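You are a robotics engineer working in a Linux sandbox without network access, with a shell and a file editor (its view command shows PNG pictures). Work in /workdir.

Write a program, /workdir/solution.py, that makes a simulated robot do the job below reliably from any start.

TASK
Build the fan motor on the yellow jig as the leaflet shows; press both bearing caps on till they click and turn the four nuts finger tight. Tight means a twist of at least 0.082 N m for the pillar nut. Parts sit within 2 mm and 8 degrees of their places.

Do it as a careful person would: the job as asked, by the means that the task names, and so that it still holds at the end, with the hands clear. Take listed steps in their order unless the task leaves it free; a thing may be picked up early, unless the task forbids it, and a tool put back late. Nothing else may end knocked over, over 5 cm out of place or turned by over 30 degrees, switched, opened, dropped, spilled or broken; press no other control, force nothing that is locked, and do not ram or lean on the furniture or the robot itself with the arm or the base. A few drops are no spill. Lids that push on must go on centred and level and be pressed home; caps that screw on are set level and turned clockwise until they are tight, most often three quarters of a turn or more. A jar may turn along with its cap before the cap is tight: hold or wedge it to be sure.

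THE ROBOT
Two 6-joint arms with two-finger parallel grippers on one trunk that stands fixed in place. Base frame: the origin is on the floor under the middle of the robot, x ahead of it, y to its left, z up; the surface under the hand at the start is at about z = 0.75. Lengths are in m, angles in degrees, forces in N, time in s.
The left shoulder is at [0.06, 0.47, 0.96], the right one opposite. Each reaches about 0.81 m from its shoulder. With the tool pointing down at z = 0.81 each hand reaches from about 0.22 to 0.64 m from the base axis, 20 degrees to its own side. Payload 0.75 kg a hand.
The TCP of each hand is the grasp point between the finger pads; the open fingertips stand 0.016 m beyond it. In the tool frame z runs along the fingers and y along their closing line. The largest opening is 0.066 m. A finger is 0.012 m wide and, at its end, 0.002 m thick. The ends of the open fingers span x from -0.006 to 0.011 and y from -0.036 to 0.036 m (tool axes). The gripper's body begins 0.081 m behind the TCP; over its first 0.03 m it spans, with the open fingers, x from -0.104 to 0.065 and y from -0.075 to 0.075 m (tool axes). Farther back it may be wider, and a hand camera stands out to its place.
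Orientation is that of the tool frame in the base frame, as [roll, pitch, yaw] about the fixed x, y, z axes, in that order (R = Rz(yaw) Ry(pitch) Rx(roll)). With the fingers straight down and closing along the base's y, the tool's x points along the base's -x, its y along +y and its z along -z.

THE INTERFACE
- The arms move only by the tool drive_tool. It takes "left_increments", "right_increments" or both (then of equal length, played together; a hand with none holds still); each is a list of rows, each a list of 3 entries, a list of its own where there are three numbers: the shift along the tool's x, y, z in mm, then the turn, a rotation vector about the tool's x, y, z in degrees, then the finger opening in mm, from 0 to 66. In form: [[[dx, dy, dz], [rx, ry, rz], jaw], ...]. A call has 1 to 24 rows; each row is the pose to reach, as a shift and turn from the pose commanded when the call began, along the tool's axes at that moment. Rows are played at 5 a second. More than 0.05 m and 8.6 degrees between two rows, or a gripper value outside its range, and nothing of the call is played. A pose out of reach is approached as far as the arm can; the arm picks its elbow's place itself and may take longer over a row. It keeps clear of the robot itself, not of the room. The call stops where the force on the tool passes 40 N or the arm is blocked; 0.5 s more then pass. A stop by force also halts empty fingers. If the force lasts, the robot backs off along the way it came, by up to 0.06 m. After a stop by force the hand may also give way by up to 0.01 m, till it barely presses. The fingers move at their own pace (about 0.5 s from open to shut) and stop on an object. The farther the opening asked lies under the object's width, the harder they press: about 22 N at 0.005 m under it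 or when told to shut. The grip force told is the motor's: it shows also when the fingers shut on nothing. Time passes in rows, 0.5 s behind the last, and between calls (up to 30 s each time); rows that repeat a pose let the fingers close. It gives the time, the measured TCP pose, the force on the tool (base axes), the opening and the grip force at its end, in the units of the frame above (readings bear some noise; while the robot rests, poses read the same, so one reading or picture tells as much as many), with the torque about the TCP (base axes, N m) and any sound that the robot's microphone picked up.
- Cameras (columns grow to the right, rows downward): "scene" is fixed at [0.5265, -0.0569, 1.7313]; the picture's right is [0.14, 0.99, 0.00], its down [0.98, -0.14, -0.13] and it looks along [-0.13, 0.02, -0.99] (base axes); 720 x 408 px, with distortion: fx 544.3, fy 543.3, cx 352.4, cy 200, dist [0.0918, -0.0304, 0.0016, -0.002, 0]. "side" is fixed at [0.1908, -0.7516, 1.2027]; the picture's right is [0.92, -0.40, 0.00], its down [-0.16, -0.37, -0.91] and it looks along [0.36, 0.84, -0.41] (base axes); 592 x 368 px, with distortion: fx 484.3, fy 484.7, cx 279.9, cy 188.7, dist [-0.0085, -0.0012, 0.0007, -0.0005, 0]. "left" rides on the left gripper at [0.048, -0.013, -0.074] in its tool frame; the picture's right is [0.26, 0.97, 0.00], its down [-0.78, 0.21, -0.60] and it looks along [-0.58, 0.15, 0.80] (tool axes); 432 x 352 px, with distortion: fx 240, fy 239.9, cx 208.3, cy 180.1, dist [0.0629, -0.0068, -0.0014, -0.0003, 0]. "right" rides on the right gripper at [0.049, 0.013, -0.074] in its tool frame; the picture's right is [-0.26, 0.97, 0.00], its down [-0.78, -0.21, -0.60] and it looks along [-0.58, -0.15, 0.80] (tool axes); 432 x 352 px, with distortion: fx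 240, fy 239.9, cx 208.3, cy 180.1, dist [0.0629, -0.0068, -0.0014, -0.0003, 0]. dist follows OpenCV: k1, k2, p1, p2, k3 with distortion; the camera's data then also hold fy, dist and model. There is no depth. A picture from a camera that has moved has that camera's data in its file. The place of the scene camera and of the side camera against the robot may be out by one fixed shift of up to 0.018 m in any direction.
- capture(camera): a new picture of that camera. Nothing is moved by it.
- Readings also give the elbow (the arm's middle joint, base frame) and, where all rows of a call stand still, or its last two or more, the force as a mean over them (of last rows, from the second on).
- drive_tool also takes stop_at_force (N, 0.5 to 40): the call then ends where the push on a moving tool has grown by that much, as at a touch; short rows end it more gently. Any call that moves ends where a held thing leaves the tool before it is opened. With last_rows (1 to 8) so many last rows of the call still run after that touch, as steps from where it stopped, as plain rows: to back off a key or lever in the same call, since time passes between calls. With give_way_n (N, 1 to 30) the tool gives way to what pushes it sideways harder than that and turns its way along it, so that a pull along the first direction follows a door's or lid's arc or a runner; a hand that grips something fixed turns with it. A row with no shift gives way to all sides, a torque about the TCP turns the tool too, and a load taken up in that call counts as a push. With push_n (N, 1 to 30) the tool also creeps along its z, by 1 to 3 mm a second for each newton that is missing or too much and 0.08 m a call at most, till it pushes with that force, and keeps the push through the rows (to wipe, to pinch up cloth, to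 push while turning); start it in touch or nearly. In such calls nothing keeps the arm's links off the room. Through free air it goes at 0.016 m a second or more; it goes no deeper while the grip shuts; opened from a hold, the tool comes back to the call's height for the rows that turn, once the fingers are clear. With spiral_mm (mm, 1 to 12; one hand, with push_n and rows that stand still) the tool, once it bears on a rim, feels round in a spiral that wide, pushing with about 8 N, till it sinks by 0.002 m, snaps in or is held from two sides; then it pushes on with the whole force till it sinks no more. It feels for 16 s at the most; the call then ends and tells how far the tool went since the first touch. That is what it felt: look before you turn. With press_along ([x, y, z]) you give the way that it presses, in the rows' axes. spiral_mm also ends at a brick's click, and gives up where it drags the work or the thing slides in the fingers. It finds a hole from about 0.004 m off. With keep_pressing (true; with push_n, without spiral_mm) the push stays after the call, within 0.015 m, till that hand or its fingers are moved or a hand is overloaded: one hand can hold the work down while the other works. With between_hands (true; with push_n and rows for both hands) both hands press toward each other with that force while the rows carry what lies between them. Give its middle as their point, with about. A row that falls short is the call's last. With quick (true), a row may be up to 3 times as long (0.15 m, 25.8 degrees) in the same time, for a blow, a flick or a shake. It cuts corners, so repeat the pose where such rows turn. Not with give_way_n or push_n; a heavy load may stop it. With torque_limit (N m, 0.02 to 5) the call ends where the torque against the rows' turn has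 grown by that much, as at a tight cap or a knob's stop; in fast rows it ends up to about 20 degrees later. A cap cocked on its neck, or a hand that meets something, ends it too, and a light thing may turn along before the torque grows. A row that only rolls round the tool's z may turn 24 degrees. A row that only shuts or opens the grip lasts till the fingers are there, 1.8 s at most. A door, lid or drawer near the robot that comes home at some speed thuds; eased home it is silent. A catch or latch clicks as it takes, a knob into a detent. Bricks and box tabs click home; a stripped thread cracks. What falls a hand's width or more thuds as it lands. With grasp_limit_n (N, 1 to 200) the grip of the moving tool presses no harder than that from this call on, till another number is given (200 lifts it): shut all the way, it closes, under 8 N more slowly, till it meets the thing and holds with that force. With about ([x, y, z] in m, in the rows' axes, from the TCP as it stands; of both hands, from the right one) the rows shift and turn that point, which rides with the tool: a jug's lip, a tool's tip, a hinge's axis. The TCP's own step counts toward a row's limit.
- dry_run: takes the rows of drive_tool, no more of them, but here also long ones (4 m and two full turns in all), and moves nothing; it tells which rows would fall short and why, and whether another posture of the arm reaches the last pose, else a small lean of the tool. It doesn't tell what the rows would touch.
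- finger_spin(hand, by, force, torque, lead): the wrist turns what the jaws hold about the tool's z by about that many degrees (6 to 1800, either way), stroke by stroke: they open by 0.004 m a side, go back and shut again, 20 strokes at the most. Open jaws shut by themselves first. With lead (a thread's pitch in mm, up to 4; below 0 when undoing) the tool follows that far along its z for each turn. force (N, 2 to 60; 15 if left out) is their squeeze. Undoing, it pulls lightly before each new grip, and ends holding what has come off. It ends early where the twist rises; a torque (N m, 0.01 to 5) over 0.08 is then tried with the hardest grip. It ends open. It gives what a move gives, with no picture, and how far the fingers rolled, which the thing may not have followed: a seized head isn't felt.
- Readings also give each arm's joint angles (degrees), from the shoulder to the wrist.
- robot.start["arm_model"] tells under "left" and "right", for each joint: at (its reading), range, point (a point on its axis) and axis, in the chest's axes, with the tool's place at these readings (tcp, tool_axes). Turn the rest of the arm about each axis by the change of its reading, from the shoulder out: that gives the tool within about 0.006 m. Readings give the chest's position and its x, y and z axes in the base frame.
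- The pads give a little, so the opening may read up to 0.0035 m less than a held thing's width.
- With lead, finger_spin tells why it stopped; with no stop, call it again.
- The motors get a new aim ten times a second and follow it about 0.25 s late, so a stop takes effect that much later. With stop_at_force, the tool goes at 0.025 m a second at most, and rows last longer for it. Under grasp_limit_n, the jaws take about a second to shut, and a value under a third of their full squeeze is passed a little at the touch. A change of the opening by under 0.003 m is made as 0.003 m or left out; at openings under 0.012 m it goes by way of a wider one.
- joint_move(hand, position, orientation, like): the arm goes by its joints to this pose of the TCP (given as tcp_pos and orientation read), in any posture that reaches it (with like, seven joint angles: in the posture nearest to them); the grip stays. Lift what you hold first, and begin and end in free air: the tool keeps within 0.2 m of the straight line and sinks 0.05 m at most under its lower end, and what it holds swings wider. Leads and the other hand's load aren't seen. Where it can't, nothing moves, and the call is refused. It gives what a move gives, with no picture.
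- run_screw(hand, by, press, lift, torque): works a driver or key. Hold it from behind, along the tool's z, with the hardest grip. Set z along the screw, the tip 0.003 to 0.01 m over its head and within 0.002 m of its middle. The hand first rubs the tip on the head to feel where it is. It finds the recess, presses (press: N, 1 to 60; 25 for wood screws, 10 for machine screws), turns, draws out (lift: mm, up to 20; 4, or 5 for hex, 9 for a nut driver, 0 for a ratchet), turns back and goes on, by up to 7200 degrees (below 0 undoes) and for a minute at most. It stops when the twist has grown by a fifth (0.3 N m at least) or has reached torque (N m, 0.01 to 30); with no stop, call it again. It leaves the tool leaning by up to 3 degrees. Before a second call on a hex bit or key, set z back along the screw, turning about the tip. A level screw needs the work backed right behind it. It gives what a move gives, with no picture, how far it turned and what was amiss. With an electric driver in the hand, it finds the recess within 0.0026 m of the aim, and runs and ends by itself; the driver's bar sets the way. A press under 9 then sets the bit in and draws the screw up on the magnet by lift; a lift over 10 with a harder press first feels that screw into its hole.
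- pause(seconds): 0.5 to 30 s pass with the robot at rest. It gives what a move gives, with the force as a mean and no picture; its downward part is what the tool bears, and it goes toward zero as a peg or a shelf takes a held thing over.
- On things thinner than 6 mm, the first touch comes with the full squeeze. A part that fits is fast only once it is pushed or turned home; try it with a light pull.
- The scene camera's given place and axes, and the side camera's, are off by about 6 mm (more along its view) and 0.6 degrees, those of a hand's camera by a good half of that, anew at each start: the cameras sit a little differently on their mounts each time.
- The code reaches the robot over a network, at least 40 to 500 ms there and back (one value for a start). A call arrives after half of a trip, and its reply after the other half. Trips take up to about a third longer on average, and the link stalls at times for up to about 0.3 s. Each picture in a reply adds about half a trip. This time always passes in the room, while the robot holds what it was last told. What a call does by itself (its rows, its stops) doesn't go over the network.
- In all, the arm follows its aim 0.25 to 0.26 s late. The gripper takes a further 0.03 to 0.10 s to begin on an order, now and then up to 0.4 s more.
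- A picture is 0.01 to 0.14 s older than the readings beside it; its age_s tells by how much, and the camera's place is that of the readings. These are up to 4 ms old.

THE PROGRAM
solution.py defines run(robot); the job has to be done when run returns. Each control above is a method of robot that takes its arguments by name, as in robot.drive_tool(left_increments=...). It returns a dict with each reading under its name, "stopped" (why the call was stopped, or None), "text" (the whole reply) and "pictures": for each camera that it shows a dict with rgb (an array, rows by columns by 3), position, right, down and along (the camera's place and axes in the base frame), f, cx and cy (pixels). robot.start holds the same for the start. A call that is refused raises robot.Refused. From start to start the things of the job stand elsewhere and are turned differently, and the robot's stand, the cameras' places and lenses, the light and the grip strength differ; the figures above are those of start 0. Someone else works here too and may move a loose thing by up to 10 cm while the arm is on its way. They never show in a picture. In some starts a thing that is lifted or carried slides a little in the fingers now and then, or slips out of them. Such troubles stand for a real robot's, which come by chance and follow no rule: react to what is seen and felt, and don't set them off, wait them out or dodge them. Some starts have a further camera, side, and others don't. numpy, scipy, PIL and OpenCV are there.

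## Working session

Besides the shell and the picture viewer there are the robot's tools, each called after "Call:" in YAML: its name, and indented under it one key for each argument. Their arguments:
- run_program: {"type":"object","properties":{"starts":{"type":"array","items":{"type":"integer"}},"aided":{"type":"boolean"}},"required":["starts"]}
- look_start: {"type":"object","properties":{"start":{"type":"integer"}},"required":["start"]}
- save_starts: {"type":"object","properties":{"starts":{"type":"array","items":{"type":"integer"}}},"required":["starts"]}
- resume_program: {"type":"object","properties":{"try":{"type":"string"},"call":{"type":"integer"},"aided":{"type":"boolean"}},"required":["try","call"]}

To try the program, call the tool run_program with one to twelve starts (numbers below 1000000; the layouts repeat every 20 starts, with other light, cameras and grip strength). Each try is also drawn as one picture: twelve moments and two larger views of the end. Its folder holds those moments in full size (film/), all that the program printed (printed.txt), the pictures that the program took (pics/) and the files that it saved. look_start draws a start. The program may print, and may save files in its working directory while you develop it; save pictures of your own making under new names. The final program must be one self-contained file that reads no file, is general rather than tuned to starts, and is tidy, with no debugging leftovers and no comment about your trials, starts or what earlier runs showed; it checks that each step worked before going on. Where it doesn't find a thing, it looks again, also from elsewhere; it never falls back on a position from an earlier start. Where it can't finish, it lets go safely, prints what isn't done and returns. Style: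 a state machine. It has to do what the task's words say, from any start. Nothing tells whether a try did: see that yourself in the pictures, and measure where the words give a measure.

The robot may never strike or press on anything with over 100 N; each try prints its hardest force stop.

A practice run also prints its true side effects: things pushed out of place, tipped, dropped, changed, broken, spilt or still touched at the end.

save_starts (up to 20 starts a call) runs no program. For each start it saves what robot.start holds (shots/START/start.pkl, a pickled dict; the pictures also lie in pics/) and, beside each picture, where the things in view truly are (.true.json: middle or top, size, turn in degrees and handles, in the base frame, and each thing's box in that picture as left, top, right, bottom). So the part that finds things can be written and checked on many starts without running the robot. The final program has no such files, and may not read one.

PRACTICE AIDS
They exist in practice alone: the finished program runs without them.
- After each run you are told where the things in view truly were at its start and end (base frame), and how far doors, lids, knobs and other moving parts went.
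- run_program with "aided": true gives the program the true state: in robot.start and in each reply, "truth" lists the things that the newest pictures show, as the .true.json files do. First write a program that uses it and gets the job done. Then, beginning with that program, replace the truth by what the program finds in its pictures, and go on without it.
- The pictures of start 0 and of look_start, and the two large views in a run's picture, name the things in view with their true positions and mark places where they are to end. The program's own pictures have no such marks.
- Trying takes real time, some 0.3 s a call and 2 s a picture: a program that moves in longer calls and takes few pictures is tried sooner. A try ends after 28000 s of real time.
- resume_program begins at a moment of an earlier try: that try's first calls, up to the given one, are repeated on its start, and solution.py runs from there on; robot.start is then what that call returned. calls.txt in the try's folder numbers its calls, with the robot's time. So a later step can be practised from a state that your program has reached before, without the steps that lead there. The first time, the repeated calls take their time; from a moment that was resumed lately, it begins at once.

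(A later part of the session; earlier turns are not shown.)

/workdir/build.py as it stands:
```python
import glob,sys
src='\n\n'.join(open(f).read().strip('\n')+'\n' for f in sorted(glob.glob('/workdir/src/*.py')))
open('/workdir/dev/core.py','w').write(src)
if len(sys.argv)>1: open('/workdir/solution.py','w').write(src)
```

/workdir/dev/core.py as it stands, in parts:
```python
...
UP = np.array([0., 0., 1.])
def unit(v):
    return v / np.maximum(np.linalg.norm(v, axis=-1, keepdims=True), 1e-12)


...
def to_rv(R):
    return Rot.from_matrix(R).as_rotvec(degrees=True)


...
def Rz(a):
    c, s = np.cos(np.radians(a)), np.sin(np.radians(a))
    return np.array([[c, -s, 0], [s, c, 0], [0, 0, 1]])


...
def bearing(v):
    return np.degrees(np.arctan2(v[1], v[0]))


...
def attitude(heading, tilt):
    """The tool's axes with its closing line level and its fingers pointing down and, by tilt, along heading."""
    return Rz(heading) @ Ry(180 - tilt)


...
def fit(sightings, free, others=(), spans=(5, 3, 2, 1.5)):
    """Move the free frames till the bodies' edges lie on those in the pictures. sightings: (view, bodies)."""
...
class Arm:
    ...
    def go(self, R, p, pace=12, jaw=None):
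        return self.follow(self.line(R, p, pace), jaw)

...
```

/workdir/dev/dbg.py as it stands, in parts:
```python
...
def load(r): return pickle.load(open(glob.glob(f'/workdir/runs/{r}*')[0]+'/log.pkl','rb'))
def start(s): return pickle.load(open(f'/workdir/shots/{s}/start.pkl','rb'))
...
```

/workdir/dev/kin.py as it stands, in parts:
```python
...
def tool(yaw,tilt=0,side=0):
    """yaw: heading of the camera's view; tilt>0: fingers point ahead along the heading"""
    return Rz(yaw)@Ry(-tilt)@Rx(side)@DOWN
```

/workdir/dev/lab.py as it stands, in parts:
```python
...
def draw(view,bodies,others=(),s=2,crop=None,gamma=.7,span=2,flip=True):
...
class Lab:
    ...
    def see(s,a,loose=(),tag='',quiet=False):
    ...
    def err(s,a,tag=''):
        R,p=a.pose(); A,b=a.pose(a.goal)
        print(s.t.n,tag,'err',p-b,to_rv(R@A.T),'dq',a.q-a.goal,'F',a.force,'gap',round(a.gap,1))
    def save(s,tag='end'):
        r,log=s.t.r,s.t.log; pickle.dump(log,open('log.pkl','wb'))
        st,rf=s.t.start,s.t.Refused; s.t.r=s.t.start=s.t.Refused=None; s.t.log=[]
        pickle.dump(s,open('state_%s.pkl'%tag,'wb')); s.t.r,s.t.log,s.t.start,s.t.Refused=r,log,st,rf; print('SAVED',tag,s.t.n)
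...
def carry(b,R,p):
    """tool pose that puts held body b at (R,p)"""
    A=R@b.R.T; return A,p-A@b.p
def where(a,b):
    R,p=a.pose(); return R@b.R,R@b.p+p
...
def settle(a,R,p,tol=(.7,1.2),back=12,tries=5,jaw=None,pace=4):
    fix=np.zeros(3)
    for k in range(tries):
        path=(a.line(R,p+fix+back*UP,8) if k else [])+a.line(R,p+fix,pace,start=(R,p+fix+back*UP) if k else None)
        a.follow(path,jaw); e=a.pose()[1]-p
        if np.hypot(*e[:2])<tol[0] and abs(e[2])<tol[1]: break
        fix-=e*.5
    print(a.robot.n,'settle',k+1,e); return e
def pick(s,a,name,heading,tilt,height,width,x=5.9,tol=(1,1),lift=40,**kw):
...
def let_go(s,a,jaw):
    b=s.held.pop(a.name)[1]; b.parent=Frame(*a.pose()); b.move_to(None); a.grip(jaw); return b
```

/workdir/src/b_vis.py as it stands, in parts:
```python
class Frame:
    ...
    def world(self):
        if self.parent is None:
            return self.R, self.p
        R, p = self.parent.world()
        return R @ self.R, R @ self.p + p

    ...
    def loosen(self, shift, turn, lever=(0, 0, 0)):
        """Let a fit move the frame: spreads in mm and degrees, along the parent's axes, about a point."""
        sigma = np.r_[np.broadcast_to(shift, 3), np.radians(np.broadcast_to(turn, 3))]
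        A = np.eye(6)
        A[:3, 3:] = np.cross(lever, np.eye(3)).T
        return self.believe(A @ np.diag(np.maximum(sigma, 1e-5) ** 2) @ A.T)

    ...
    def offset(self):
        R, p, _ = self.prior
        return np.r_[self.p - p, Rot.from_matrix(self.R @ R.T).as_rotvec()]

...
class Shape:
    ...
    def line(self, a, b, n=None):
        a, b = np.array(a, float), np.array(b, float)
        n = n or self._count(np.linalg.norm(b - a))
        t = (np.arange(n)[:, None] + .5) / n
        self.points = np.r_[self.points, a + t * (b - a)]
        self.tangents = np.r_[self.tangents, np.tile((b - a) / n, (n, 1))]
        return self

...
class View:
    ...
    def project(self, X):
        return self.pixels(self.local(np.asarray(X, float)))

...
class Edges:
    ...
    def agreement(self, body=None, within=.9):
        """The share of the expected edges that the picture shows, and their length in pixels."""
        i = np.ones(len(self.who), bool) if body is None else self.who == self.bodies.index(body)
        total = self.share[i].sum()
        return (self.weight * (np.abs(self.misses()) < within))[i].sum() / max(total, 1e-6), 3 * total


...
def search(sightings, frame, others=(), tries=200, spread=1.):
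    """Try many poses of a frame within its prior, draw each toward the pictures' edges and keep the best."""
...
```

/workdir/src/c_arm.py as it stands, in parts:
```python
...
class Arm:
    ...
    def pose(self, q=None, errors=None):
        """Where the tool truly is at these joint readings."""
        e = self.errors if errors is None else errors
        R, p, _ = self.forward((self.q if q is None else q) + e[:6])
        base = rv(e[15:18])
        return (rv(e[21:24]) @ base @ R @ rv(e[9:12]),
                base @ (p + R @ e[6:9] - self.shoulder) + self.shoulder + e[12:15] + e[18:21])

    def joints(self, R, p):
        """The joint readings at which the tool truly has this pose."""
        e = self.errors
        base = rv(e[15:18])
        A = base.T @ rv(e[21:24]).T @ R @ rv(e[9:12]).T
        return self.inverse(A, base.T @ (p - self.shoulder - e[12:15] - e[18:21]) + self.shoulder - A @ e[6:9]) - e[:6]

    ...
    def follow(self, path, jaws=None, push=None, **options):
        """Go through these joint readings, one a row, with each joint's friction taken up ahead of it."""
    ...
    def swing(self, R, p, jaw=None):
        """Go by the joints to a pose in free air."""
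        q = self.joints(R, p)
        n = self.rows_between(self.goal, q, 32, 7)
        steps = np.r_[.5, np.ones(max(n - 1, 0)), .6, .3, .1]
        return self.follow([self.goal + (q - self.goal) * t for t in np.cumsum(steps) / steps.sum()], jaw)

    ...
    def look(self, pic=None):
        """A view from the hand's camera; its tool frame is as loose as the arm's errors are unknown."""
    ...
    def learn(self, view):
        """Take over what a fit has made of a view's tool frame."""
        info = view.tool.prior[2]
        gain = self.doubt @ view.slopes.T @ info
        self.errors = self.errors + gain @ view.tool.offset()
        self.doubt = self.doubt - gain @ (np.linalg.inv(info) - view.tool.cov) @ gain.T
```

```bash
cd /workdir && cat src/c_arm.py src/d_parts.py
```

```text
UPPER_ARM, FOREARM, HAND = np.array([60., 0., 300.]), 300., 199.7
CAMERA_MOUNT = {'left': ([-31.15, -24.0, 72.46], [48.5, -12.9, -72.9]),
                'right': ([-25.68, -33.4, 100.8], [48.5, 12.9, -73.6])}
OPEN = 66.
FRICTION = np.array([.1, .8, .35, .12, .15, .2])
ERRORS = np.r_[.8, 1, 1, 2.5, 2.5, 2.5, 3, 3, 3, .7, .7, .7, 6, 6, 3, .3, .3, .4, .4, .4, .4, .15, .15, .15]
LOCAL = slice(18, 24)


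def finger_edges(side):
    m = np.array([1, side, 1])
    return (Shape().line([10.9, 0, 16.1] * m, [1, 0, 16.1] * m, 14)
            .line([10.9, 1.63, 16.1] * m, [19.5, 23.74, -30] * m, 40)
            .line([1, 0, 16.1] * m, [-19.05, 5.47, -40] * m, 40))


def skin(sections, step):
    """Points on a solid whose cross-sections (z, x0, x1, y0, y1) are rectangles."""
    sections, points = np.array(sections, float), []
    for z in np.linspace(sections[0, 0], sections[-1, 0], int(np.ptp(sections[:, 0]) / step) + 2):
        x0, x1, y0, y1 = (np.interp(z, sections[:, 0], column) for column in sections.T[1:])
        x, y = np.meshgrid(*(np.linspace(a, b, int((b - a) / step) + 2) for a, b in ((x0, x1), (y0, y1))))
        rim = (x == x0) | (x == x1) | (y == y0) | (y == y1) | (z == sections[-1, 0])
        points.append(np.c_[x[rim], y[rim], np.full(rim.sum(), z)])
    return np.concatenate(points)


FINGER = [(-72, -18, 18, 7.5, 25), (-52, -24, 28, 7, 26), (-44, -21.5, 30, 6.7, 26), (-36, -18.5, 27.5, 6, 24.6),
          (16.1, 1, 10.9, 0, 1.6)]
FINGER_SKIN = skin(FINGER, 2.5)
HAND_SKIN = np.r_[skin([(-115, -28, 28, -76, 76), (-72, -20, 20, -72, 72)], 6),
                  skin([(-98, 20, 68, -28, 28), (-68, 38, 62, -26, 26)], 6),
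                  skin([(-150, -105, -28, -28, 28), (-95, -105, -55, -28, 28)], 8),
                  skin([(-240, -35, 35, -35, 35), (-115, -30, 30, -30, 30)], 10)]
PINCH = np.array([5.9, 0, 14.])


def finger_solid(side):
    m = np.array([1, side, 1])
    blade = [[11.5, -.6, 16.7], [.4, -.6, 16.7], [11.5, 2.2, 16.7], [.4, 2.2, 16.7], [22.3, 5.7, -40], [22.3, 28.5, -40],
             [-20.5, 4.9, -40], [-20.5, 27, -40], [-27, 7, -60], [-27, 27, -60], [21, 8, -72], [21, 28, -72]]
    knee = [[x, y, z] for x, z in ((21, -34), (30, -43), (32, -50), (28, -58), (15, -62), (15, -36)) for y in (6, 28)]
    return Shape().hull(blade * m).hull(knee * m)


FINGERS = {side: finger_solid(side) for side in (1, -1)}


def clearance(R, p, gap, bodies):
    """The least distance between a hand at this pose and some bodies."""
    finger = FINGER_SKIN + [0, gap / 2, 0]
    X = np.r_[finger, finger * [1, -1, 1], HAND_SKIN] @ R.T + p
    least = 30.
    for body in bodies:
        A, b = body.world()
        P = (X - b) @ A
        slabs = body.shape.slabs
        if len(slabs):
            wide = (np.abs(slabs[:, :2]).max(1) + slabs[:, 2]).max() + least
            near = (np.abs(P[:, :2]).max(1) < wide) & (P[:, 2] < slabs[:, 6].max() + least)
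            least = body.shape.distance(P[near]).min(initial=least)
    return least


class Arm:
    """One arm: its kinematics, what the camera has shown of their errors, and moves that allow for its friction."""

    def __init__(self, robot, name):
        self.robot, self.name = robot, name
        self.side = 1 if name == 'right' else -1
        self.shoulder = np.array([60., -470. * self.side, 960.])
        self.errors, self.doubt = np.zeros(len(ERRORS)), np.diag(ERRORS ** 2)
        self.errors[6] = -2.3
        self.take(robot.start)
        self.seen_at, self.goal, self.aim = self.q, self.q, None
        self.sense, self.trim = np.zeros(6), np.zeros(6)
        self.jaw = self.gap
        self.mount = self.find_mount(robot.start['pictures'][name])

    def forward(self, q):
        """The tool's axes and place at these joint angles, and their slopes (mm and degrees per degree)."""
        s = self.side
        R1 = Rz(s * q[0])
        R3 = R1 @ Ry(q[1] + q[2])
        elbow = self.shoulder + R1 @ Ry(q[1]) @ UPPER_ARM
        wrist = elbow + R3[:, 2] * FOREARM
        R5 = R3 @ Rz(s * q[3]) @ Ry(q[4])
        p = wrist + R5[:, 2] * HAND
        axes = np.array([s * UP, R1[:, 1], R1[:, 1], s * R3[:, 2], R5[:, 1], s * R5[:, 2]])
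        levers = p - np.array([self.shoulder, self.shoulder, elbow, wrist, wrist, wrist])
        return R5 @ Rz(s * q[5]), p, np.c_[np.radians(np.cross(axes, levers)), axes].T

    def inverse(self, R, p):
        """The joint angles for a pose; beyond the reach, those of the stretched arm."""
        w = p - R[:, 2] * HAND - self.shoulder
        a, b = np.linalg.norm(UPPER_ARM), FOREARM
        bend = np.arccos(np.clip((w @ w - a * a - b * b) / (2 * a * b), -1, 1))
        crook = np.arctan2(UPPER_ARM[0], UPPER_ARM[2])
        q1 = np.degrees(np.arctan2(np.hypot(*w[:2]), w[2]) - np.arctan2(b * np.sin(bend), a + b * np.cos(bend)) - crook)
        q2 = np.degrees(bend + crook)
        M = (Rz(bearing(w)) @ Ry(q1 + q2)).T @ R
        return np.array([self.side * bearing(w), q1, q2, self.side * bearing(M[:, 2]), slant(M),
                         self.side * bearing([-M[2, 0], M[2, 1]])])

    def take(self, reply):
        """Note the readings of a reply."""
        n = self.name
        self.read(np.delete(reply[n + '_joint angles'], 2),
                  Rot.from_euler('xyz', reply[n + '_orientation'], degrees=True).as_matrix(),
                  np.array(reply[n + '_tcp_pos']) * 1000)
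        self.gap = reply[n + '_finger_gap'] * 1000
        self.force = np.array(reply.get(n + '_mean force', reply[n + '_wrist_force']))
        self.torque = np.array(reply[n + '_wrist_torque'])

    def read(self, q, R, p):
        A, b, J = self.forward(q)
        self.q = q + np.linalg.solve(J.T @ J + np.eye(6), J.T @ np.r_[p - b, to_rv(R @ A.T)])

    def pose(self, q=None, errors=None):
        """Where the tool truly is at these joint readings."""
        e = self.errors if errors is None else errors
        R, p, _ = self.forward((self.q if q is None else q) + e[:6])
        base = rv(e[15:18])
        return (rv(e[21:24]) @ base @ R @ rv(e[9:12]),
                base @ (p + R @ e[6:9] - self.shoulder) + self.shoulder + e[12:15] + e[18:21])

    def joints(self, R, p):
        """The joint readings at which the tool truly has this pose."""
        e = self.errors
        base = rv(e[15:18])
        A = base.T @ rv(e[21:24]).T @ R @ rv(e[9:12]).T
        return self.inverse(A, base.T @ (p - self.shoulder - e[12:15] - e[18:21]) + self.shoulder - A @ e[6:9]) - e[:6]

    def sag(self, q):
        """How far gravity draws each joint beyond its command."""
        load = -self.forward(q)[2][2]
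        return load * [0, .13, .075, .08, .1, 0] + self.trim

    def command(self, q, sense):
        return q - self.sag(q) + FRICTION * sense

    def wake(self):
        """Give the arm a known command, a little above where it is."""
        R, p, _ = self.forward(self.q)
        p = p + 12 * UP
        self.aim = self.inverse(R, p)
        self.take(self.robot.joint_move(hand=self.name, position=list(p / 1000), like=list(np.insert(self.q, 2, 0)),
                                        orientation=list(Rot.from_matrix(R).as_euler('xyz', degrees=True))))
        self.goal = self.q

    def drive(self, aims, jaws=None, **options):
        """Play joint commands, one a row. Returns why the arm stopped early, if it did."""
        jaws = np.broadcast_to(self.jaw if jaws is None else jaws, len(aims))
        for k in range(0, len(aims), 24):
            A, b, _ = self.forward(self.aim)
            poses = [self.forward(q)[:2] for q in aims[k:k + 24]]
            rows = [[list(A.T @ (p - b)), list(to_rv(A.T @ R)), float(jaw)] for (R, p), jaw in zip(poses, jaws[k:])]
            self.reply = self.robot.drive_tool(**{self.name + '_increments': rows}, **options)
            self.take(self.reply)
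            self.aim, self.jaw = aims[k + len(rows) - 1], rows[-1][2]
            if self.reply['stopped']:
                return self.reply['stopped']

    def follow(self, path, jaws=None, push=None, **options):
        """Go through these joint readings, one a row, with each joint's friction taken up ahead of it."""
        aims = []
        for q in path:
            self.sense = np.clip(self.sense + (q - self.goal) / .08, -1, 1)
            self.goal = q
            aims.append(self.command(q, self.sense))
        rows, openings, last = [], [], self.aim
        for q, jaw in zip(aims, np.broadcast_to(self.jaw if jaws is None else jaws, len(aims))):
            n = self.rows_between(last, q, 44, 7.5)
            rows += [last + (q - last) * (k + 1) / n for k in range(n)]
            openings += [jaw] * n
            last = q
        return self.drive(rows, openings, **options)

    def rows_between(self, q0, q1, mm, degrees):
        rates = [self.forward(q)[2] @ (q1 - q0) for q in np.linspace(q0, q1, 1 if np.abs(q1 - q0).max() < 5 else 5)]
        return int(max(max(np.linalg.norm(r[:3]) / mm, np.linalg.norm(r[3:]) / degrees) for r in rates)) + 1

    def line(self, R, p, pace, start=None):
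        """Joint readings along a straight way to a pose, at pace mm a row, slowing toward the end."""
        A, b = start or self.pose(self.goal)
        turn = to_rv(R @ A.T)
        n = int(max(np.linalg.norm(p - b) / pace, np.linalg.norm(turn) / min(pace, 6))) + 1
        steps = np.r_[np.ones(n - 1), .6, .3, .1]
        return [self.joints(rv(turn * t) @ A, b + (p - b) * t) for t in np.cumsum(steps) / steps.sum()]

    def go(self, R, p, pace=12, jaw=None):
        return self.follow(self.line(R, p, pace), jaw)

    def swing(self, R, p, jaw=None):
        """Go by the joints to a pose in free air."""
        q = self.joints(R, p)
        n = self.rows_between(self.goal, q, 32, 7)
        steps = np.r_[.5, np.ones(max(n - 1, 0)), .6, .3, .1]
        return self.follow([self.goal + (q - self.goal) * t for t in np.cumsum(steps) / steps.sum()], jaw)

    def grip(self, jaw, **options):
        return self.drive([self.aim] * 2, jaw, **options)

    def find_mount(self, pic):
        """Where the camera truly sits on the gripper, from the open fingers in its picture."""
        camera = Frame(rv(CAMERA_MOUNT[self.name][0]), CAMERA_MOUNT[self.name][1]).loosen(4, .35)
        sightings = [(View(pic, camera), [Body(finger_edges(s), p=(0, s * self.gap / 2, 0)) for s in (1, -1)])]
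        search(sightings, camera)
        self.mount_match = fit(sightings, [camera], spans=(4, 3, 2, 1.5))[0].agreement()[0]
        return camera.fix()

    def look(self, pic=None):
        """A view from the hand's camera; its tool frame is as loose as the arm's errors are unknown."""
        pic = pic or self.robot.capture(camera=self.name)['pictures'][self.name]
        u, _, v = np.linalg.svd(np.c_[pic['right'], pic['down'], pic['along']])
        R = u @ v @ rv(CAMERA_MOUNT[self.name][0]).T
        self.read(self.q, R, np.array(pic['position']) * 1000 - R @ CAMERA_MOUNT[self.name][1])
        tool = Frame()
        view = View(pic, Frame(self.mount.R, self.mount.p, tool),
                    [Body(FINGERS[s], p=(0, s * self.gap / 2, 0), parent=tool) for s in (1, -1)])
        view.tool, view.arm, view.q = tool, self, self.q
        return self.expect(view)

    def expect(self, view):
        """Set a view's tool frame to what the readings and the known errors make of it."""
        keep = np.ones(len(ERRORS))
        keep[LOCAL] = np.exp(-np.linalg.norm(view.q - self.seen_at) / 60)
        self.errors, self.seen_at = self.errors * keep, view.q
        self.doubt = self.doubt * np.outer(keep, keep) + np.diag((1 - keep ** 2) * ERRORS ** 2)
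        R, p = view.tool.R, view.tool.p = self.pose(view.q)
        nudged = [self.pose(view.q, self.errors + d) for d in np.eye(len(ERRORS)) * .01]
        view.slopes = np.array([np.r_[b - p, np.radians(to_rv(A @ R.T))] for A, b in nudged]).T / .01
        noise = np.diag(np.r_[[.2] * 3, np.radians([.08] * 3)] ** 2)
        view.tool.believe(view.slopes @ self.doubt @ view.slopes.T + noise)
        return view

    def learn(self, view):
        """Take over what a fit has made of a view's tool frame."""
        info = view.tool.prior[2]
        gain = self.doubt @ view.slopes.T @ info
        self.errors = self.errors + gain @ view.tool.offset()
        self.doubt = self.doubt - gain @ (np.linalg.inv(info) - view.tool.cov) @ gain.T
ROD_PITCH, ROD_RADIUS, ROD_TOP, JIG_TOP = 22.5, 2.25, 95.3, 23.5


def jig_shape():
    s = Shape(3).block(50.3, 6.8, 0, JIG_TOP).ring(6.3, JIG_TOP)
    for at in corners(ROD_PITCH):
        s.wall(ROD_RADIUS, JIG_TOP, ROD_TOP - 3, at).slab(ROD_RADIUS, JIG_TOP, ROD_TOP, at=at)
    return s


def plate(z0, z1, hole=0., corner=5.4, bore=2.9):
    s = Shape(2).block(29.05, corner, z0, z1, hole)
    for at in corners(ROD_PITCH):
        s.ring(bore, z1, at)
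    return s


def nut_shape():
    s = Shape().ring(2.35, 17.8)
    tips = [Rz(60 * k) @ [6.83, 0, 0] for k in range(6)]
    for a, b in zip(tips, np.roll(tips, 1, 0)):
        s.line(a, b).line(a + 17.8 * UP, b + 17.8 * UP).line(a, a + 17.8 * UP)
    return s.slab(5.9, 0, 17.8).hull([a * .98 + z * UP for a in tips for z in (.1, 17.7)])


SHAPES = {
    'jig': jig_shape(),
    'rear bell': plate(0, 19.5, 25.2).slab(29, 0, 3.7, 5.4, 4.8).ring(25.2, 19.5).ring(25.2, 3.9).ring(8.45, 4.6),
    'front bell': plate(0, 19.8).ring(8.55, 21.5).ring(4.85, 19.8),
    'stator': plate(0, 19.7, corner=5, bore=2.8).slab(23, 19.7, 27, hole=18),
    'armature': Shape(2).tube(17.5, 0, 21.7).wall(3.7, 21.7, 96.9).ring(3.7, 96.9).slab(3.7, 21.7, 96.9),
    'bush': Shape().ring(6.6, 10.4).ring(4, 10.4).wall(7.25, 3, 8).ring(6.6, 0).slab(6.6, 0, 10.4).slab(7.25, 2.5, 8.5),
    'felt': Shape().tube(11.4, 0, 7.1, 7.8).ring(7.8, 0),
    'cap': Shape().tube(14.7, 0, 12.6, 5.75),
    'spacer': Shape().tube(7.5, 0, 13, 4.4),
    'washer': Shape().tube(6.45, 0, 1.9),
    'nut': nut_shape(),
}
```

```bash
cd /workdir && cat dev/lab.py solution.py
```

```text
"""experiment helpers on top of core (true map)"""
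import pickle,sys,os,time,glob
from core import *
import core
np.set_printoptions(precision=2,suppress=True,linewidth=200)
MAT=758.
class Tap:
    """counts and logs calls"""
    def __init__(s,robot,n=0): s.r=robot; s.n=n; s.log=[]; s.start=robot.start; s.Refused=robot.Refused
    def __getattr__(s,k):
        if k.startswith('__') or k in('r','n','log'): raise AttributeError(k)
        f=getattr(s.r,k)
        def g(**kw):
            o=f(**kw); s.n+=1
            extra=[l for l in o['text'].split('\n') if not l.startswith(('clock','left_','right_','chest','left joints','right joints'))]
            if k!='capture' and (extra or o['stopped']): print('   !!',s.n,k,o['stopped'],extra)
            s.log.append((s.n,k,kw,{a:b for a,b in o.items() if a not in('text','arm_model')})); return o
        return g
def true_map():
    W={}
    def add(name,kind,x,y,z=0): W[name]=Body(SHAPES[kind],p=(x,y,MAT+z),name=name)
    add('jig','jig',520.2,-60)
    for n,x,y,z in [('front bell',475,-195,0),('rear bell',475,75,0),('stator',585,75,10.1),('armature',595,165,34.3),('spacer',595,215,0)]: add(n,n,x,y,z)
    for k,x,y,y2 in (('bush',455,155,-275),('felt',455,208,-328),('cap',515,175,-295)): add(k+'L',k,x,y); add(k+'R',k,x,y2)
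    for k in range(4): add('washer%d'%k,'washer',570,-175-48*k,10.4); add('nut%d'%k,'nut',620,-175-48*k,1.8)
    s=Shape(8); c=[(114.1,307.5),(-114.1,307.5),(-114.1,-307.5),(114.1,-307.5)]
    for k in range(4): s.line((*c[k],3.7),(*c[k-1],3.7))
    W['tray']=Body(s,p=(535.2,-57,MAT),name='tray')
    W['block']=Body(Shape(2).block(17.66,1.01,0,30.9),p=(595,165,MAT),name='block')
    return W
def draw(view,bodies,others=(),s=2,crop=None,gamma=.7,span=2,flip=True):
    im=cv2.resize((255*(view.rgb[...,::-1]/255.)**gamma).astype(np.uint8),None,fx=s,fy=s,interpolation=cv2.INTER_CUBIC)
    if bodies:
      e=Edges(view,bodies,others).seek(span); r=e.misses()
      for uv,w,m in zip(e.uv,e.weight/np.maximum(e.share,1e-6),r):
        c=(0,255,0) if w>.3 and abs(m)<.7 else ((0,255,255) if w>.3 else (255,0,255))
        cv2.circle(im,tuple(np.round((uv+.5)*s-.5).astype(int)),0 if s<3 else 1,c,-1)
    if crop is not None:
        x,y,w,h=[int(v*s) for v in crop]; x=max(0,min(x,im.shape[1]-w)); y=max(0,min(y,im.shape[0]-h)); im=im[y:y+h,x:x+w]
    return np.ascontiguousarray(im[::-1,::-1]) if flip else im
class Lab:
    def __init__(s,robot):
        s.t=Tap(robot); s.W=true_map(); s.L=Arm(s.t,'left'); s.R=Arm(s.t,'right'); s.held={}
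        for a in (s.L,s.R):
            v=a.look(robot.start['pictures'][a.name]); B=list(s.W.values())
            search([(v,B)],v.tool,tries=800); e=fit([(v,B)],[v.tool],spans=(4,3,2,1.5)); a.learn(v)
            print(a.name,'mount',a.mount.p,round(a.mount_match,2),'match',round(e[0].agreement()[0],2))
        s.L.wake(); s.R.wake()
    def see(s,a,loose=(),tag='',quiet=False):
        v=a.look(); B=[b for b in s.W.values()]; free=[v.tool]
        for h in s.held.values(): 
            if h[0] is not a: h[1].parent=Frame(*h[0].pose())
        if a.name in s.held:
            h=s.held[a.name][1]; h.parent=v.tool
        fixed=[b for b in B if v.tool not in b.chain() and b not in loose]
        search([(v,fixed)],v.tool,others=B,tries=60)
        for b in loose: search([(v,[b])],b,others=B,tries=100)
        e=fit([(v,B)],free+list(loose),spans=(3,2,1.5))[0]
        d=v.tool.offset(); a.learn(v)
        if not quiet: print(s.t.n,'see',tag,round(e.agreement()[0],2),'surprise',d[:3],np.degrees(d[3:]),*[(b.name,round(e.agreement(b)[0],2)) for b in loose])
        cv2.imwrite('o%03d_%s.png'%(s.t.n,tag),draw(v,B)); return v
    def err(s,a,tag=''):
        R,p=a.pose(); A,b=a.pose(a.goal)
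        print(s.t.n,tag,'err',p-b,to_rv(R@A.T),'dq',a.q-a.goal,'F',a.force,'gap',round(a.gap,1))
    def save(s,tag='end'):
        r,log=s.t.r,s.t.log; pickle.dump(log,open('log.pkl','wb'))
        st,rf=s.t.start,s.t.Refused; s.t.r=s.t.start=s.t.Refused=None; s.t.log=[]
        pickle.dump(s,open('state_%s.pkl'%tag,'wb')); s.t.r,s.t.log,s.t.start,s.t.Refused=r,log,st,rf; print('SAVED',tag,s.t.n)
def resume(robot,run,tag='end'):
    s=pickle.load(open(glob.glob('/workdir/runs/%s*'%run)[0]+'/state_%s.pkl'%tag,'rb')); s.t.r=robot; s.t.start=robot.start; s.t.Refused=robot.Refused; return s
def grasp_pose(b,heading,tilt,height,depth=3):
    """pad point (depth mm behind the tips) on the part's axis at this height"""
    R=attitude(heading,tilt); return R,b.world()[1]+height*UP-R@[5.5,0,16.1-depth]
def carry(b,R,p):
    """tool pose that puts held body b at (R,p)"""
    A=R@b.R.T; return A,p-A@b.p
def where(a,b):
    R,p=a.pose(); return R@b.R,R@b.p+p
def centre(a):
    a.sense=np.zeros(6); a.goal=a.q; return a.drive([a.command(a.q,0)])
def settle(a,R,p,tol=(.7,1.2),back=12,tries=5,jaw=None,pace=4):
    fix=np.zeros(3)
    for k in range(tries):
        path=(a.line(R,p+fix+back*UP,8) if k else [])+a.line(R,p+fix,pace,start=(R,p+fix+back*UP) if k else None)
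        a.follow(path,jaw); e=a.pose()[1]-p
        if np.hypot(*e[:2])<tol[0] and abs(e[2])<tol[1]: break
        fix-=e*.5
    print(a.robot.n,'settle',k+1,e); return e
def pick(s,a,name,heading,tilt,height,width,x=5.9,tol=(1,1),lift=40,**kw):
    b=s.W[name]; R=attitude(heading,tilt); P=lambda:b.world()[1]+height*UP-R@[x,0,16.1]
    now=a.pose(); 
    if now[1][2]<900: a.go(now[0],np.r_[now[1][:2],915],pace=25)
    a.swing(R,np.r_[P()[:2],915],jaw=min(66,width+14)); a.go(R,P()+25*UP,pace=25)
    s.see(a,[b.loosen((2,2,.01),(.01,.01,3))],tag='pre')
    settle(a,R,P(),tol,pace=5); centre(a); a.grip(0,**kw); print('gap',a.gap,a.reply[a.name+'_finger_force'],a.force)
    b.move_to(Frame(*a.pose())); b.p[1]=0; s.held[a.name]=(a,b); p0=b.p.copy(); a.goal=a.q
    a.go(R,a.pose()[1]+lift*UP,pace=8); s.see(a,[b.loosen((1,.3,1),(2,4,2))],tag='up'); print('in hand',p0,b.p,to_rv(b.world()[0]))
    return b
def let_go(s,a,jaw):
    b=s.held.pop(a.name)[1]; b.parent=Frame(*a.pose()); b.move_to(None); a.grip(jaw); return b
import sys; sys.path.insert(0,'/workdir/dev')
from lab import *
def run(robot):
    s=resume(robot,'010'); L,R,W=s.L,s.R,s.W
    b=W['nut0']; top=W['jig'].p+[-22.5,-22.5,95.3]
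    def pose(h,z): A=attitude(h,25); return A,top+(z+13)*UP-A@[5.9,0,16.1]
    arc=lambda h0,h1,z,n=9:[R.joints(*pose(h,z)) for h in np.linspace(h0,h1,n+1)[1:]]
    z=-3.4
    for k in range(13):
        if k: R.grip(0)
        g=R.gap
        R.follow(arc(72,12,z-3)); A,p=R.pose(); e=p+A@[5.9,0,16.1]-top-13*UP; F,T,g2=R.force,R.torque,R.gap
        if not k: let_go(s,R,21)
        else: R.grip(21)
        R.follow(arc(12,72,z)); A,p=R.pose(); e2=p+A@[5.9,0,16.1]-top-13*UP
        print(k,'gap %.1f %.1f'%(g,g2),e,F,T[2],'back',e2)
        if k%3==0:
            b.R=Rz(72); b.p=top+z*UP; s.see(R,[b.loosen((.3,.3,2),(1,1,10))],tag='n',quiet=True); z=b.p[2]-top[2]; print('   nut',b.p-top,to_rv(b.R),R.reply['clock'])
    s.save()
```

View /workdir/start0/pics/000_scene.png

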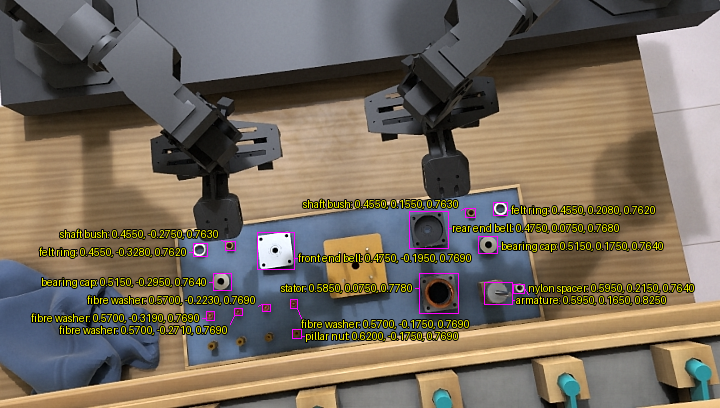

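```bash
cd /workdir && cat mont.py && ls runs runs/010_start8 runs/010_start8/pics | head -80; cat dev/c1.py dev/c2.py
```

```text
import sys,cv2,numpy as np,glob,os
def mont(files,out,cols=4,scale=1.0):
    ims=[]
    for f in files:
        i=cv2.imread(f) if isinstance(f,str) else f
        if scale!=1: i=cv2.resize(i,None,fx=scale,fy=scale,interpolation=cv2.INTER_CUBIC)
        if isinstance(f,str): cv2.putText(i,os.path.basename(f)[:-4],(3,14),0,0.5,(0,255,255),1)
        ims.append(i)
    h=max(i.shape[0] for i in ims); w=max(i.shape[1] for i in ims)
    rows=(len(ims)+cols-1)//cols
    M=np.zeros((rows*h,cols*w,3),np.uint8)
    for k,i in enumerate(ims): M[k//cols*h:k//cols*h+i.shape[0],k%cols*w:k%cols*w+i.shape[1]]=i
    cv2.imwrite(out,M)
if __name__=='__main__':
    mont(sys.argv[3:],'v/a.png',int(sys.argv[1]),float(sys.argv[2]))
runs:
002_start2
003_start2
004_start2
004_start3
004_start8
005_start2
005_start8
006_start8
007_start8
008_start8
009_start8
010_start8
011_start8

runs/010_start8:
calls.txt
film
film.png
log.pkl
o031_pre.png
o036_up.png
o039_over.png
o041_obs.png
o047_obs.png
o052_on.png
o053_on.png
pics
printed.txt
solution.py
state_end.pkl

runs/010_start8/pics:
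035_right.json
035_right.png
040_right.json
040_right.png
046_right.json
046_right.png
050_right.json
050_right.png
052_left.json
052_left.png
060_left.json
060_left.png
066_left.json
066_left.png
067_right.json
067_right.png
from lab import *
class Rb: pass
r=Rb(); r.start=pickle.load(open('/workdir/shots/8/start.pkl','rb')); A={n:Arm(r,n) for n in ('left','right')}
W=true_map(); jig=W['jig']; J=jig.p
def table(title,pt,gap,bodies,arm='right',heads=range(-30,121,15),tilts=(10,15,20,25,30,35,40,45)):
    print(title,'heads',list(heads)); a=A[arm]
    for t in tilts:
        row=[]
        for h in heads:
            R=attitude(h,t); p=pt-R@PINCH
            reach=np.linalg.norm(p-R[:,2]*HAND-a.shoulder)
            row.append('%5.1f'%clearance(R,p,gap,bodies) if reach<597 else '    -')
        print('%3d'%t,''.join(row))
if __name__=='__main__':
  rear=Body(SHAPES['rear bell'],p=J+23.5*UP); f=J+27*UP
  print(len(FINGER_SKIN),len(HAND_SKIN))
  H=range(-20,111,10)
  for name,gap,h in (('bush',14.5+5,6),('felt',22.8+5,5),('cap',29.4+5,11)): table(name,f+h*UP,gap,[jig,rear],heads=H)
from c1 import *
rear=Body(SHAPES['rear bell'],p=J+23.5*UP); f=J+27*UP
for name,w in (('bush',14.3),('felt',22.5),('cap',29.2)):
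  for extra in (0,3):
    print(name,'opening +',extra,' rows tilt, cols pinch x 2.5 4 5.9 8: (lowest contact height by rim, rod clearance there)')
    for t in (20,25,28,31,34,37,40):
        row=[]
        for x in (2.5,4,5.9,8):
            R=attitude(45,t)
            for h in np.arange(2,30,.5):
                p=f+h*UP-R@[x,0,16.1]
                if clearance(R,p,w+extra,[rear])>.4: break
            row.append('%5.1f/%4.1f'%(h,clearance(R,p,w+extra,[jig])))
        print('%3d'%t,' '.join(row))
```

```bash
cd /workdir && cat >> dev/lab.py <<'EOF'
def rise(a,z=915,jaw=None):
    R,p=a.pose(a.goal)
    if p[2]<z-3: a.go(R,np.r_[p[:2],z],pace=20,jaw=jaw)
def park(s,a):
    rise(a,890)
    if a.name=='left': a.swing(attitude(-65,40),np.array([465,55,885.]),jaw=66)
    else: a.swing(attitude(65,35),np.array([465,-170,885.]),jaw=66)
def away(s,a):
    rise(a,900); a.swing(attitude(30*a.side,25),np.array([400,-230*a.side,930.]))
def both(s,a,b,tag,prior=((1,.4,1),(1.5,3,1.5))):
    """held part b seen by both hands"""
    o=s.L if a is s.R else s.R; v=a.look(); w=o.look(); B=list(s.W.values()); b.parent=v.tool; w.screens+=v.screens
    fixed=[x for x in B if x is not b]
    for u in (v,w): search([(u,fixed)],u.tool,others=B,tries=60); fit([(u,fixed)],[u.tool],others=B,spans=(3,2))
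    p0,R0=b.p.copy(),b.R.copy(); b.loosen(*prior); search([(v,[b]),(w,[b])],b,others=B,tries=100)
    e=fit([(v,B),(w,B)],[v.tool,w.tool,b],spans=(3,2,1.5)); d=v.tool.offset(); a.learn(v); o.learn(w)
    print(s.t.n,'both',tag,*['%.2f/%.2f'%(x.agreement()[0],x.agreement(b)[0]) for x in e],'sur',d[:3],'slid',b.p-p0,to_rv(b.R@R0.T),'at',b.world()[1]-s.W['jig'].p,to_rv(b.world()[0]))
    c=lambda u:np.r_[u.project(b.world()[1])-[100,85],200,170]
    cv2.imwrite('o%03d_%s.png'%(s.t.n,tag),np.hstack([draw(u,B,s=4,crop=c(u)) for u in (v,w)])); return v,w
def level(b,heading=None):
    """upright pose for a held round part with the tool at this heading"""
    up=b.R[:,2]; y=unit(np.array([0,1,0.])-up*up[1]); x=np.cross(y,up)
    return Rz(heading)@np.c_[x,y,up].T
def wiggle(a,R,p,radii=(1,1.6,2.2),n=7):
    a.follow([a.joints(R,p+r*np.array([np.cos(t),np.sin(t),0])) for r in radii for t in np.arange(n)*2*np.pi/n]+[a.joints(R,p)])
def insert(s,a,b,pose,base,entry,final,hover=6,over=7,look=True,tol=(.6,1.5),pace=3):
    """pose(): tool attitude; base: xy target at mat level; entry/final: heights of the part's origin"""
    T=lambda z:(pose(),base+z*UP-pose()@b.p)
    for k in range(2):
        settle(a,*T(entry+hover),tol=tol,back=8)
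        if look: both(s,a,b,'hov')
        e=where(a,b)[1]-base
        if np.hypot(*e[:2])<tol[0]+.2: break
    z=max(entry-over,final-2)
    a.follow(a.line(*T(z),pace)); e=where(a,b)[1]-base; print(s.t.n,'down',e,'want',z,a.force)
    if e[2]>z+(entry-z)*.6:
        wiggle(a,*T(z)); e=where(a,b)[1]-base; print(s.t.n,'wiggled',e,a.force)
        if e[2]>z+(entry-z)*.6: return False
    if z>final-2: a.follow(a.line(*T(final-2),6)); e=where(a,b)[1]-base; print(s.t.n,'home',e,'want',final,a.force)
    return True
EOF
cat > solution.py <<'EOF'
import sys; sys.path.insert(0,'/workdir/dev')
from lab import *
def ferry(s,name,tilt,h,foot):
    L,R,W=s.L,s.R,s.W
    away(s,R)
    b=pick(s,L,name,0,tilt,h,58,lift=45)
    spot=np.array([365,0,750.+foot])
    A,p=carry(b,np.eye(3),spot)
    L.go(A,p+55*UP,pace=20); L.go(A,p+8*UP,pace=10); s.see(L,[b.loosen((1,.3,1),(2,4,2))],tag='ferry'); A,p=carry(b,np.eye(3),spot)
    L.go(A,p-3*UP,pace=3); s.err(L,'set'); print(where(L,b)[1]); let_go(s,L,66); s.err(L,'open'); b.p[2]=spot[2]; b.R=Rz(bearing(b.R[:,0]))
    rise(L,860); park(s,L)
    return pick(s,R,name,0,22,h,58,lift=45)
def run(robot):
    s=Lab(robot); L,R,W=s.L,s.R,s.W; J=W['jig'].p
    b=ferry(s,'rear bell',22,10,0)
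    A,p=carry(b,np.eye(3),J+112*UP)
    rise(R,p[2]); R.go(A,p,pace=20); s.see(R,[b.loosen((1,.3,1),(2,4,2))],tag='over')
    ok=insert(s,R,b,lambda:b.R.T,J,95.3,23.5)
    if ok:
        let_go(s,R,66); s.err(R,'open'); rise(R,850)
        b.R=np.eye(3); b.p=J+23.5*UP; s.see(R,[b.loosen(1,1)],tag='done'); print(b.p-J,to_rv(b.R))
    s.save()
EOF
python build.py
```

```text
(no output)
```

Call:
run_program:
  starts: [8]

```text
start 8: the program ran to its end; ended at 86 s after 49 calls; force stops 0; side effects: mo jig is still touched; picture: runs/012_start8/film.png
truly, at the start (base frame, m): rear end bell middle [0.475, 0.075, 0.768], turned -90.0 degrees; front end bell middle [0.475, -0.195, 0.769], turned -90.0 degrees; stator middle [0.585, 0.075, 0.778], turned -90.0 degrees; armature middle [0.595, 0.165, 0.825], turned -90.0 degrees; nylon spacer middle [0.595, 0.215, 0.764], turned -90.0 degrees; shaft bush middle [0.455, 0.155, 0.763], turned -90.0 degrees; felt ring middle [0.455, 0.208, 0.762], turned -90.0 degrees; shaft bush middle [0.455, -0.275, 0.763], turned -90.0 degrees; felt ring middle [0.455, -0.328, 0.762], turned -90.0 degrees; fibre washer middle [0.57, -0.175, 0.769], turned -90.0 degrees; fibre washer middle [0.57, -0.223, 0.769], turned -90.0 degrees; fibre washer middle [0.57, -0.271, 0.769], turned -90.0 degrees; fibre washer middle [0.57, -0.319, 0.769], turned -90.0 degrees; bearing cap middle [0.515, 0.175, 0.764], turned -90.0 degrees; bearing cap middle [0.515, -0.295, 0.764], turned -90.0 degrees; pillar nut middle [0.62, -0.175, 0.769], turned -90.0 degrees
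truly, at the end (base frame, m): rear end bell middle [0.515, 0.031, 0.768], turned -88.0 degrees; front end bell middle [0.475, -0.195, 0.769], turned -90.0 degrees; stator middle [0.585, 0.075, 0.778], turned -90.0 degrees; armature middle [0.595, 0.165, 0.825], turned -90.0 degrees; nylon spacer middle [0.595, 0.215, 0.764], turned -90.0 degrees; shaft bush middle [0.455, 0.155, 0.763], turned -90.0 degrees; felt ring middle [0.455, 0.208, 0.762], turned -90.0 degrees; shaft bush middle [0.455, -0.275, 0.763], turned -90.0 degrees; felt ring middle [0.455, -0.328, 0.762], turned -90.0 degrees; fibre washer middle [0.57, -0.175, 0.769], turned -90.0 degrees; fibre washer middle [0.57, -0.223, 0.769], turned -90.0 degrees; fibre washer middle [0.57, -0.271, 0.769], turned -90.0 degrees; fibre washer middle [0.57, -0.319, 0.769], turned -90.0 degrees; bearing cap middle [0.515, 0.175, 0.764], turned -90.0 degrees; bearing cap middle [0.515, -0.295, 0.764], turned -90.0 degrees; pillar nut middle [0.62, -0.175, 0.769], turned -90.0 degrees
left mount [ 47.71 -11.86 -72.38] 0.97 match 0.81
right mount [ 44.73  11.49 -67.62] 0.96 match 0.88
6 see pre 0.39 surprise [ 2.75  0.5  -0.55] [-0.1   0.19  0.5 ] ('rear bell', np.float64(0.07))
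7 settle 1 [ 0.19 -0.17  0.7 ]
gap 0.0 16.0 [ 1.44 -1.93 -0.8 ]
11 see up 0.43 surprise [ 0.3  -0.06 -0.63] [-0.03 -0.08 -0.06] ('rear bell', np.float64(0.12))
in hand [10.54  0.   25.96] [10.62  0.   25.66] [-0.14  0.89  0.19]
14 see ferry 0.07 surprise [0. 0. 0.] [0. 0. 0.] ('rear bell', np.float64(0.07))
15 set err [-0.49 -0.35  2.05] [ 0.02  0.39 -0.04] dq [-0.06 -0.18 -0.23  0.66  0.38 -0.66] F [ 1.7 -0.5  1.7] gap 0.0
[364.32  -0.34 749.03]
16 open err [-0.49 -0.64  0.04] [-0.34  0.06  0.12] dq [ 0.02 -0.08  0.13  0.09 -0.28  0.23] F [ 0.47 -1.05  1.36] gap 66.0
22 see pre 0.49 surprise [ 1.61 -1.78 -1.97] [-0.29  0.21 -0.45] ('rear bell', np.float64(0.14))
27 settle 5 [-1.79 -2.66 -3.35]
gap 0.0 17.4 [-0.65 -1.   -0.63]
31 see up 0.25 surprise [ 0.26 -0.    0.21] [ 0.   -0.06 -0.01] ('rear bell', np.float64(0.14))
in hand [ 6.    0.   23.34] [ 6.08  0.04 23.74] [ 0.8   5.68 -1.61]
34 see over 0.71 surprise [ 0.21 -1.75 -0.75] [-0.05  0.19 -0.13] ('rear bell', np.float64(0.38))
35 settle 1 [-0.04 -0.29  0.78]
37 both hov 0.71/0.33 0.68/0.22 sur [ 0.39 -0.03  0.46] slid [-1.75 -0.   -1.07] [-1.22  4.57 -0.3 ] at [  1.01   0.43 104.37] [0.73 4.65 0.69]
42 settle 5 [ 1.55 -1.86  0.39]
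44 both hov 0.65/0.29 0.67/0.21 sur [-0.1   0.18  0.23] slid [ 1.4  -0.11 -0.41] [-1.55 -2.73  0.44] at [ -0.29  -1.21 100.95] [ 1.89 -2.77  0.61]
45 down [-0.07  0.25 89.61] want 88.3 [-5.1 -6.5  0.1]
46 home [ 4.33 -3.79 25.33] want 23.5 [0.9 0.3 3.4]
47 open err [ 3.44 -3.04  3.01] [ 0.44 -0.25 -0.84] dq [-0.41 -0.34  0.13 -0.1  -0.06  0.58] F [ 0.01 -0.96  6.94] gap 10.8
49 see done 0.21 surprise [-0.16  0.36  0.47] [ 0.02 -0.01 -0.04] ('rear bell', np.float64(0.25))
[-0.01 -0.72 23.63] [ 0.02  0.74 -0.06]
SAVED end 49
```

```bash
cd /workdir && python mont.py 2 0.6 runs/012_start8/o006_pre.png runs/012_start8/o011_up.png
```

```text
(no output)
```

View /workdir/v/a.png

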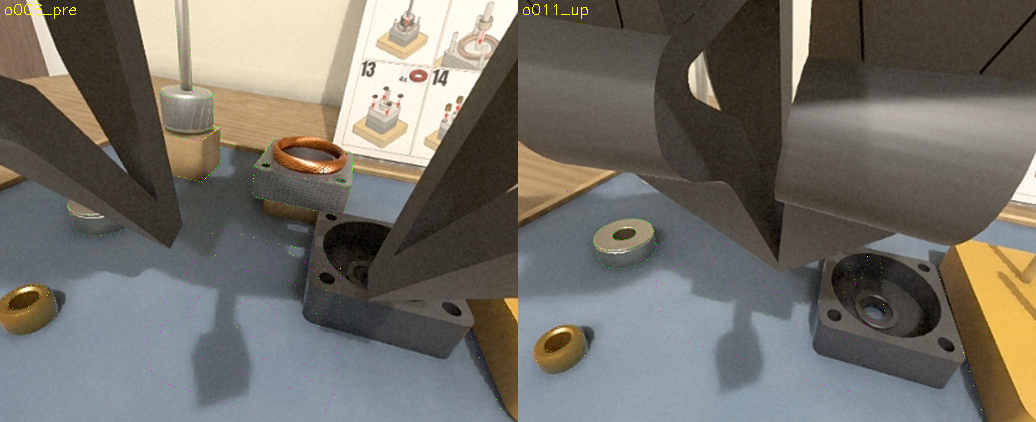

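```bash
cd /workdir && python -c "
import pickle
s=pickle.load(open('shots/8/start.pkl','rb'))
for n in ('left','right'):
    m=s['arm_model'][n]
    print(n, type(m), m.keys() if isinstance(m,dict) else '')
    for j in m['joints']: print('  ',j['range'],j['at'],j['axis'])
"; python - <<'EOF'
import json
t=json.load(open('/workdir/shots/8/pics/000_scene.true.json')) if False else None
import glob
f=sorted(glob.glob('/workdir/shots/8/**/*scene*.true.json',recursive=True)); print(f)
for x in (lambda t: t if isinstance(t,list) else t.get('things',t))(json.load(open(f[0]))): print({k:v for k,v in x.items() if k!='box'})
EOF
```

```text
left <class 'dict'> dict_keys(['at', 'range', 'point', 'axis', 'slides', 'tcp', 'tool_axes'])
['/workdir/shots/8/pics/000_scene.true.json']
{'name': 'rear end bell', 'centre': [0.475, 0.075, 0.768], 'size': [0.058, 0.058, 0.02], 'yaw': -90.0, 'tilt': 0, 'foot_top_z': [0.758, 0.778]}
{'name': 'front end bell', 'centre': [0.475, -0.195, 0.769], 'size': [0.058, 0.058, 0.022], 'yaw': -90.0, 'tilt': 0, 'foot_top_z': [0.758, 0.78]}
{'name': 'stator', 'centre': [0.585, 0.075, 0.778], 'size': [0.058, 0.058, 0.036], 'yaw': -90.0, 'tilt': 0, 'foot_top_z': [0.76, 0.796]}
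{'name': 'armature', 'centre': [0.595, 0.165, 0.825], 'size': [0.035, 0.035, 0.128], 'yaw': -90.0, 'tilt': 0, 'foot_top_z': [0.761, 0.889]}
{'name': 'nylon spacer', 'centre': [0.595, 0.215, 0.764], 'size': [0.015, 0.015, 0.013], 'yaw': -90.0, 'tilt': 0, 'foot_top_z': [0.758, 0.771]}
{'name': 'shaft bush', 'centre': [0.455, 0.155, 0.763], 'size': [0.015, 0.015, 0.011], 'yaw': -90.0, 'tilt': 0, 'foot_top_z': [0.758, 0.769]}
{'name': 'felt ring', 'centre': [0.455, 0.208, 0.762], 'size': [0.023, 0.023, 0.008], 'yaw': -90.0, 'tilt': 0, 'foot_top_z': [0.758, 0.766]}
{'name': 'shaft bush', 'centre': [0.455, -0.275, 0.763], 'size': [0.015, 0.015, 0.011], 'yaw': -90.0, 'tilt': 0, 'foot_top_z': [0.758, 0.769]}
{'name': 'felt ring', 'centre': [0.455, -0.328, 0.762], 'size': [0.023, 0.023, 0.008], 'yaw': -90.0, 'tilt': 0, 'foot_top_z': [0.758, 0.766]}
{'name': 'fibre washer', 'centre': [0.57, -0.175, 0.769], 'size': [0.013, 0.013, 0.003], 'yaw': -90.0, 'tilt': 0, 'foot_top_z': [0.768, 0.771]}
{'name': 'fibre washer', 'centre': [0.57, -0.223, 0.769], 'size': [0.013, 0.013, 0.003], 'yaw': -90.0, 'tilt': 0, 'foot_top_z': [0.768, 0.771]}
{'name': 'fibre washer', 'centre': [0.57, -0.271, 0.769], 'size': [0.013, 0.013, 0.003], 'yaw': -90.0, 'tilt': 0, 'foot_top_z': [0.768, 0.771]}
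{'name': 'fibre washer', 'centre': [0.57, -0.319, 0.769], 'size': [0.013, 0.013, 0.003], 'yaw': -90.0, 'tilt': 0, 'foot_top_z': [0.768, 0.771]}
{'name': 'bearing cap', 'centre': [0.515, 0.175, 0.764], 'size': [0.029, 0.029, 0.013], 'yaw': -90.0, 'tilt': 0, 'foot_top_z': [0.758, 0.771]}
{'name': 'bearing cap', 'centre': [0.515, -0.295, 0.764], 'size': [0.029, 0.029, 0.013], 'yaw': -90.0, 'tilt': 0, 'foot_top_z': [0.758, 0.771]}
{'name': 'pillar nut', 'centre': [0.62, -0.175, 0.769], 'size': [0.012, 0.014, 0.018], 'yaw': -90.0, 'tilt': 0, 'foot_top_z': [0.76, 0.778]}Traceback (most recent call last):
  File "<string>", line 7, in <module>
    for j in m['joints']: print('  ',j['range'],j['at'],j['axis'])
             ~^^^^^^^^^^
KeyError: 'joints'
```

```bash
cd /workdir && python -c "
import pickle
s=pickle.load(open('shots/8/start.pkl','rb'))
for n in ('left','right'):
    m=s['arm_model'][n]
    print(n, m['range'])
print([k for k in s])
"; grep -i -n "range\|joint" dev/kin.py | head
```

```text
left [[-175.0, 175.0], [-104.0, 70.0], [0.0, 0.0], [2.0, 178.0], [-175.0, 175.0], [-105.0, 126.0], [-175.0, 175.0]]
right [[-175.0, 175.0], [-104.0, 70.0], [0.0, 0.0], [2.0, 178.0], [-175.0, 175.0], [-105.0, 126.0], [-175.0, 175.0]]
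['stopped', 'text', 'clock', 'left_tcp_pos', 'left_orientation', 'left_wrist_force', 'left_wrist_torque', 'left_finger_gap', 'left_finger_force', 'left_joint angles', 'left_elbow', 'right_tcp_pos', 'right_orientation', 'right_wrist_force', 'right_wrist_torque', 'right_finger_gap', 'right_finger_force', 'right_joint angles', 'right_elbow', 'chest position', 'chest axes', 'pictures', 'arm_model']
```

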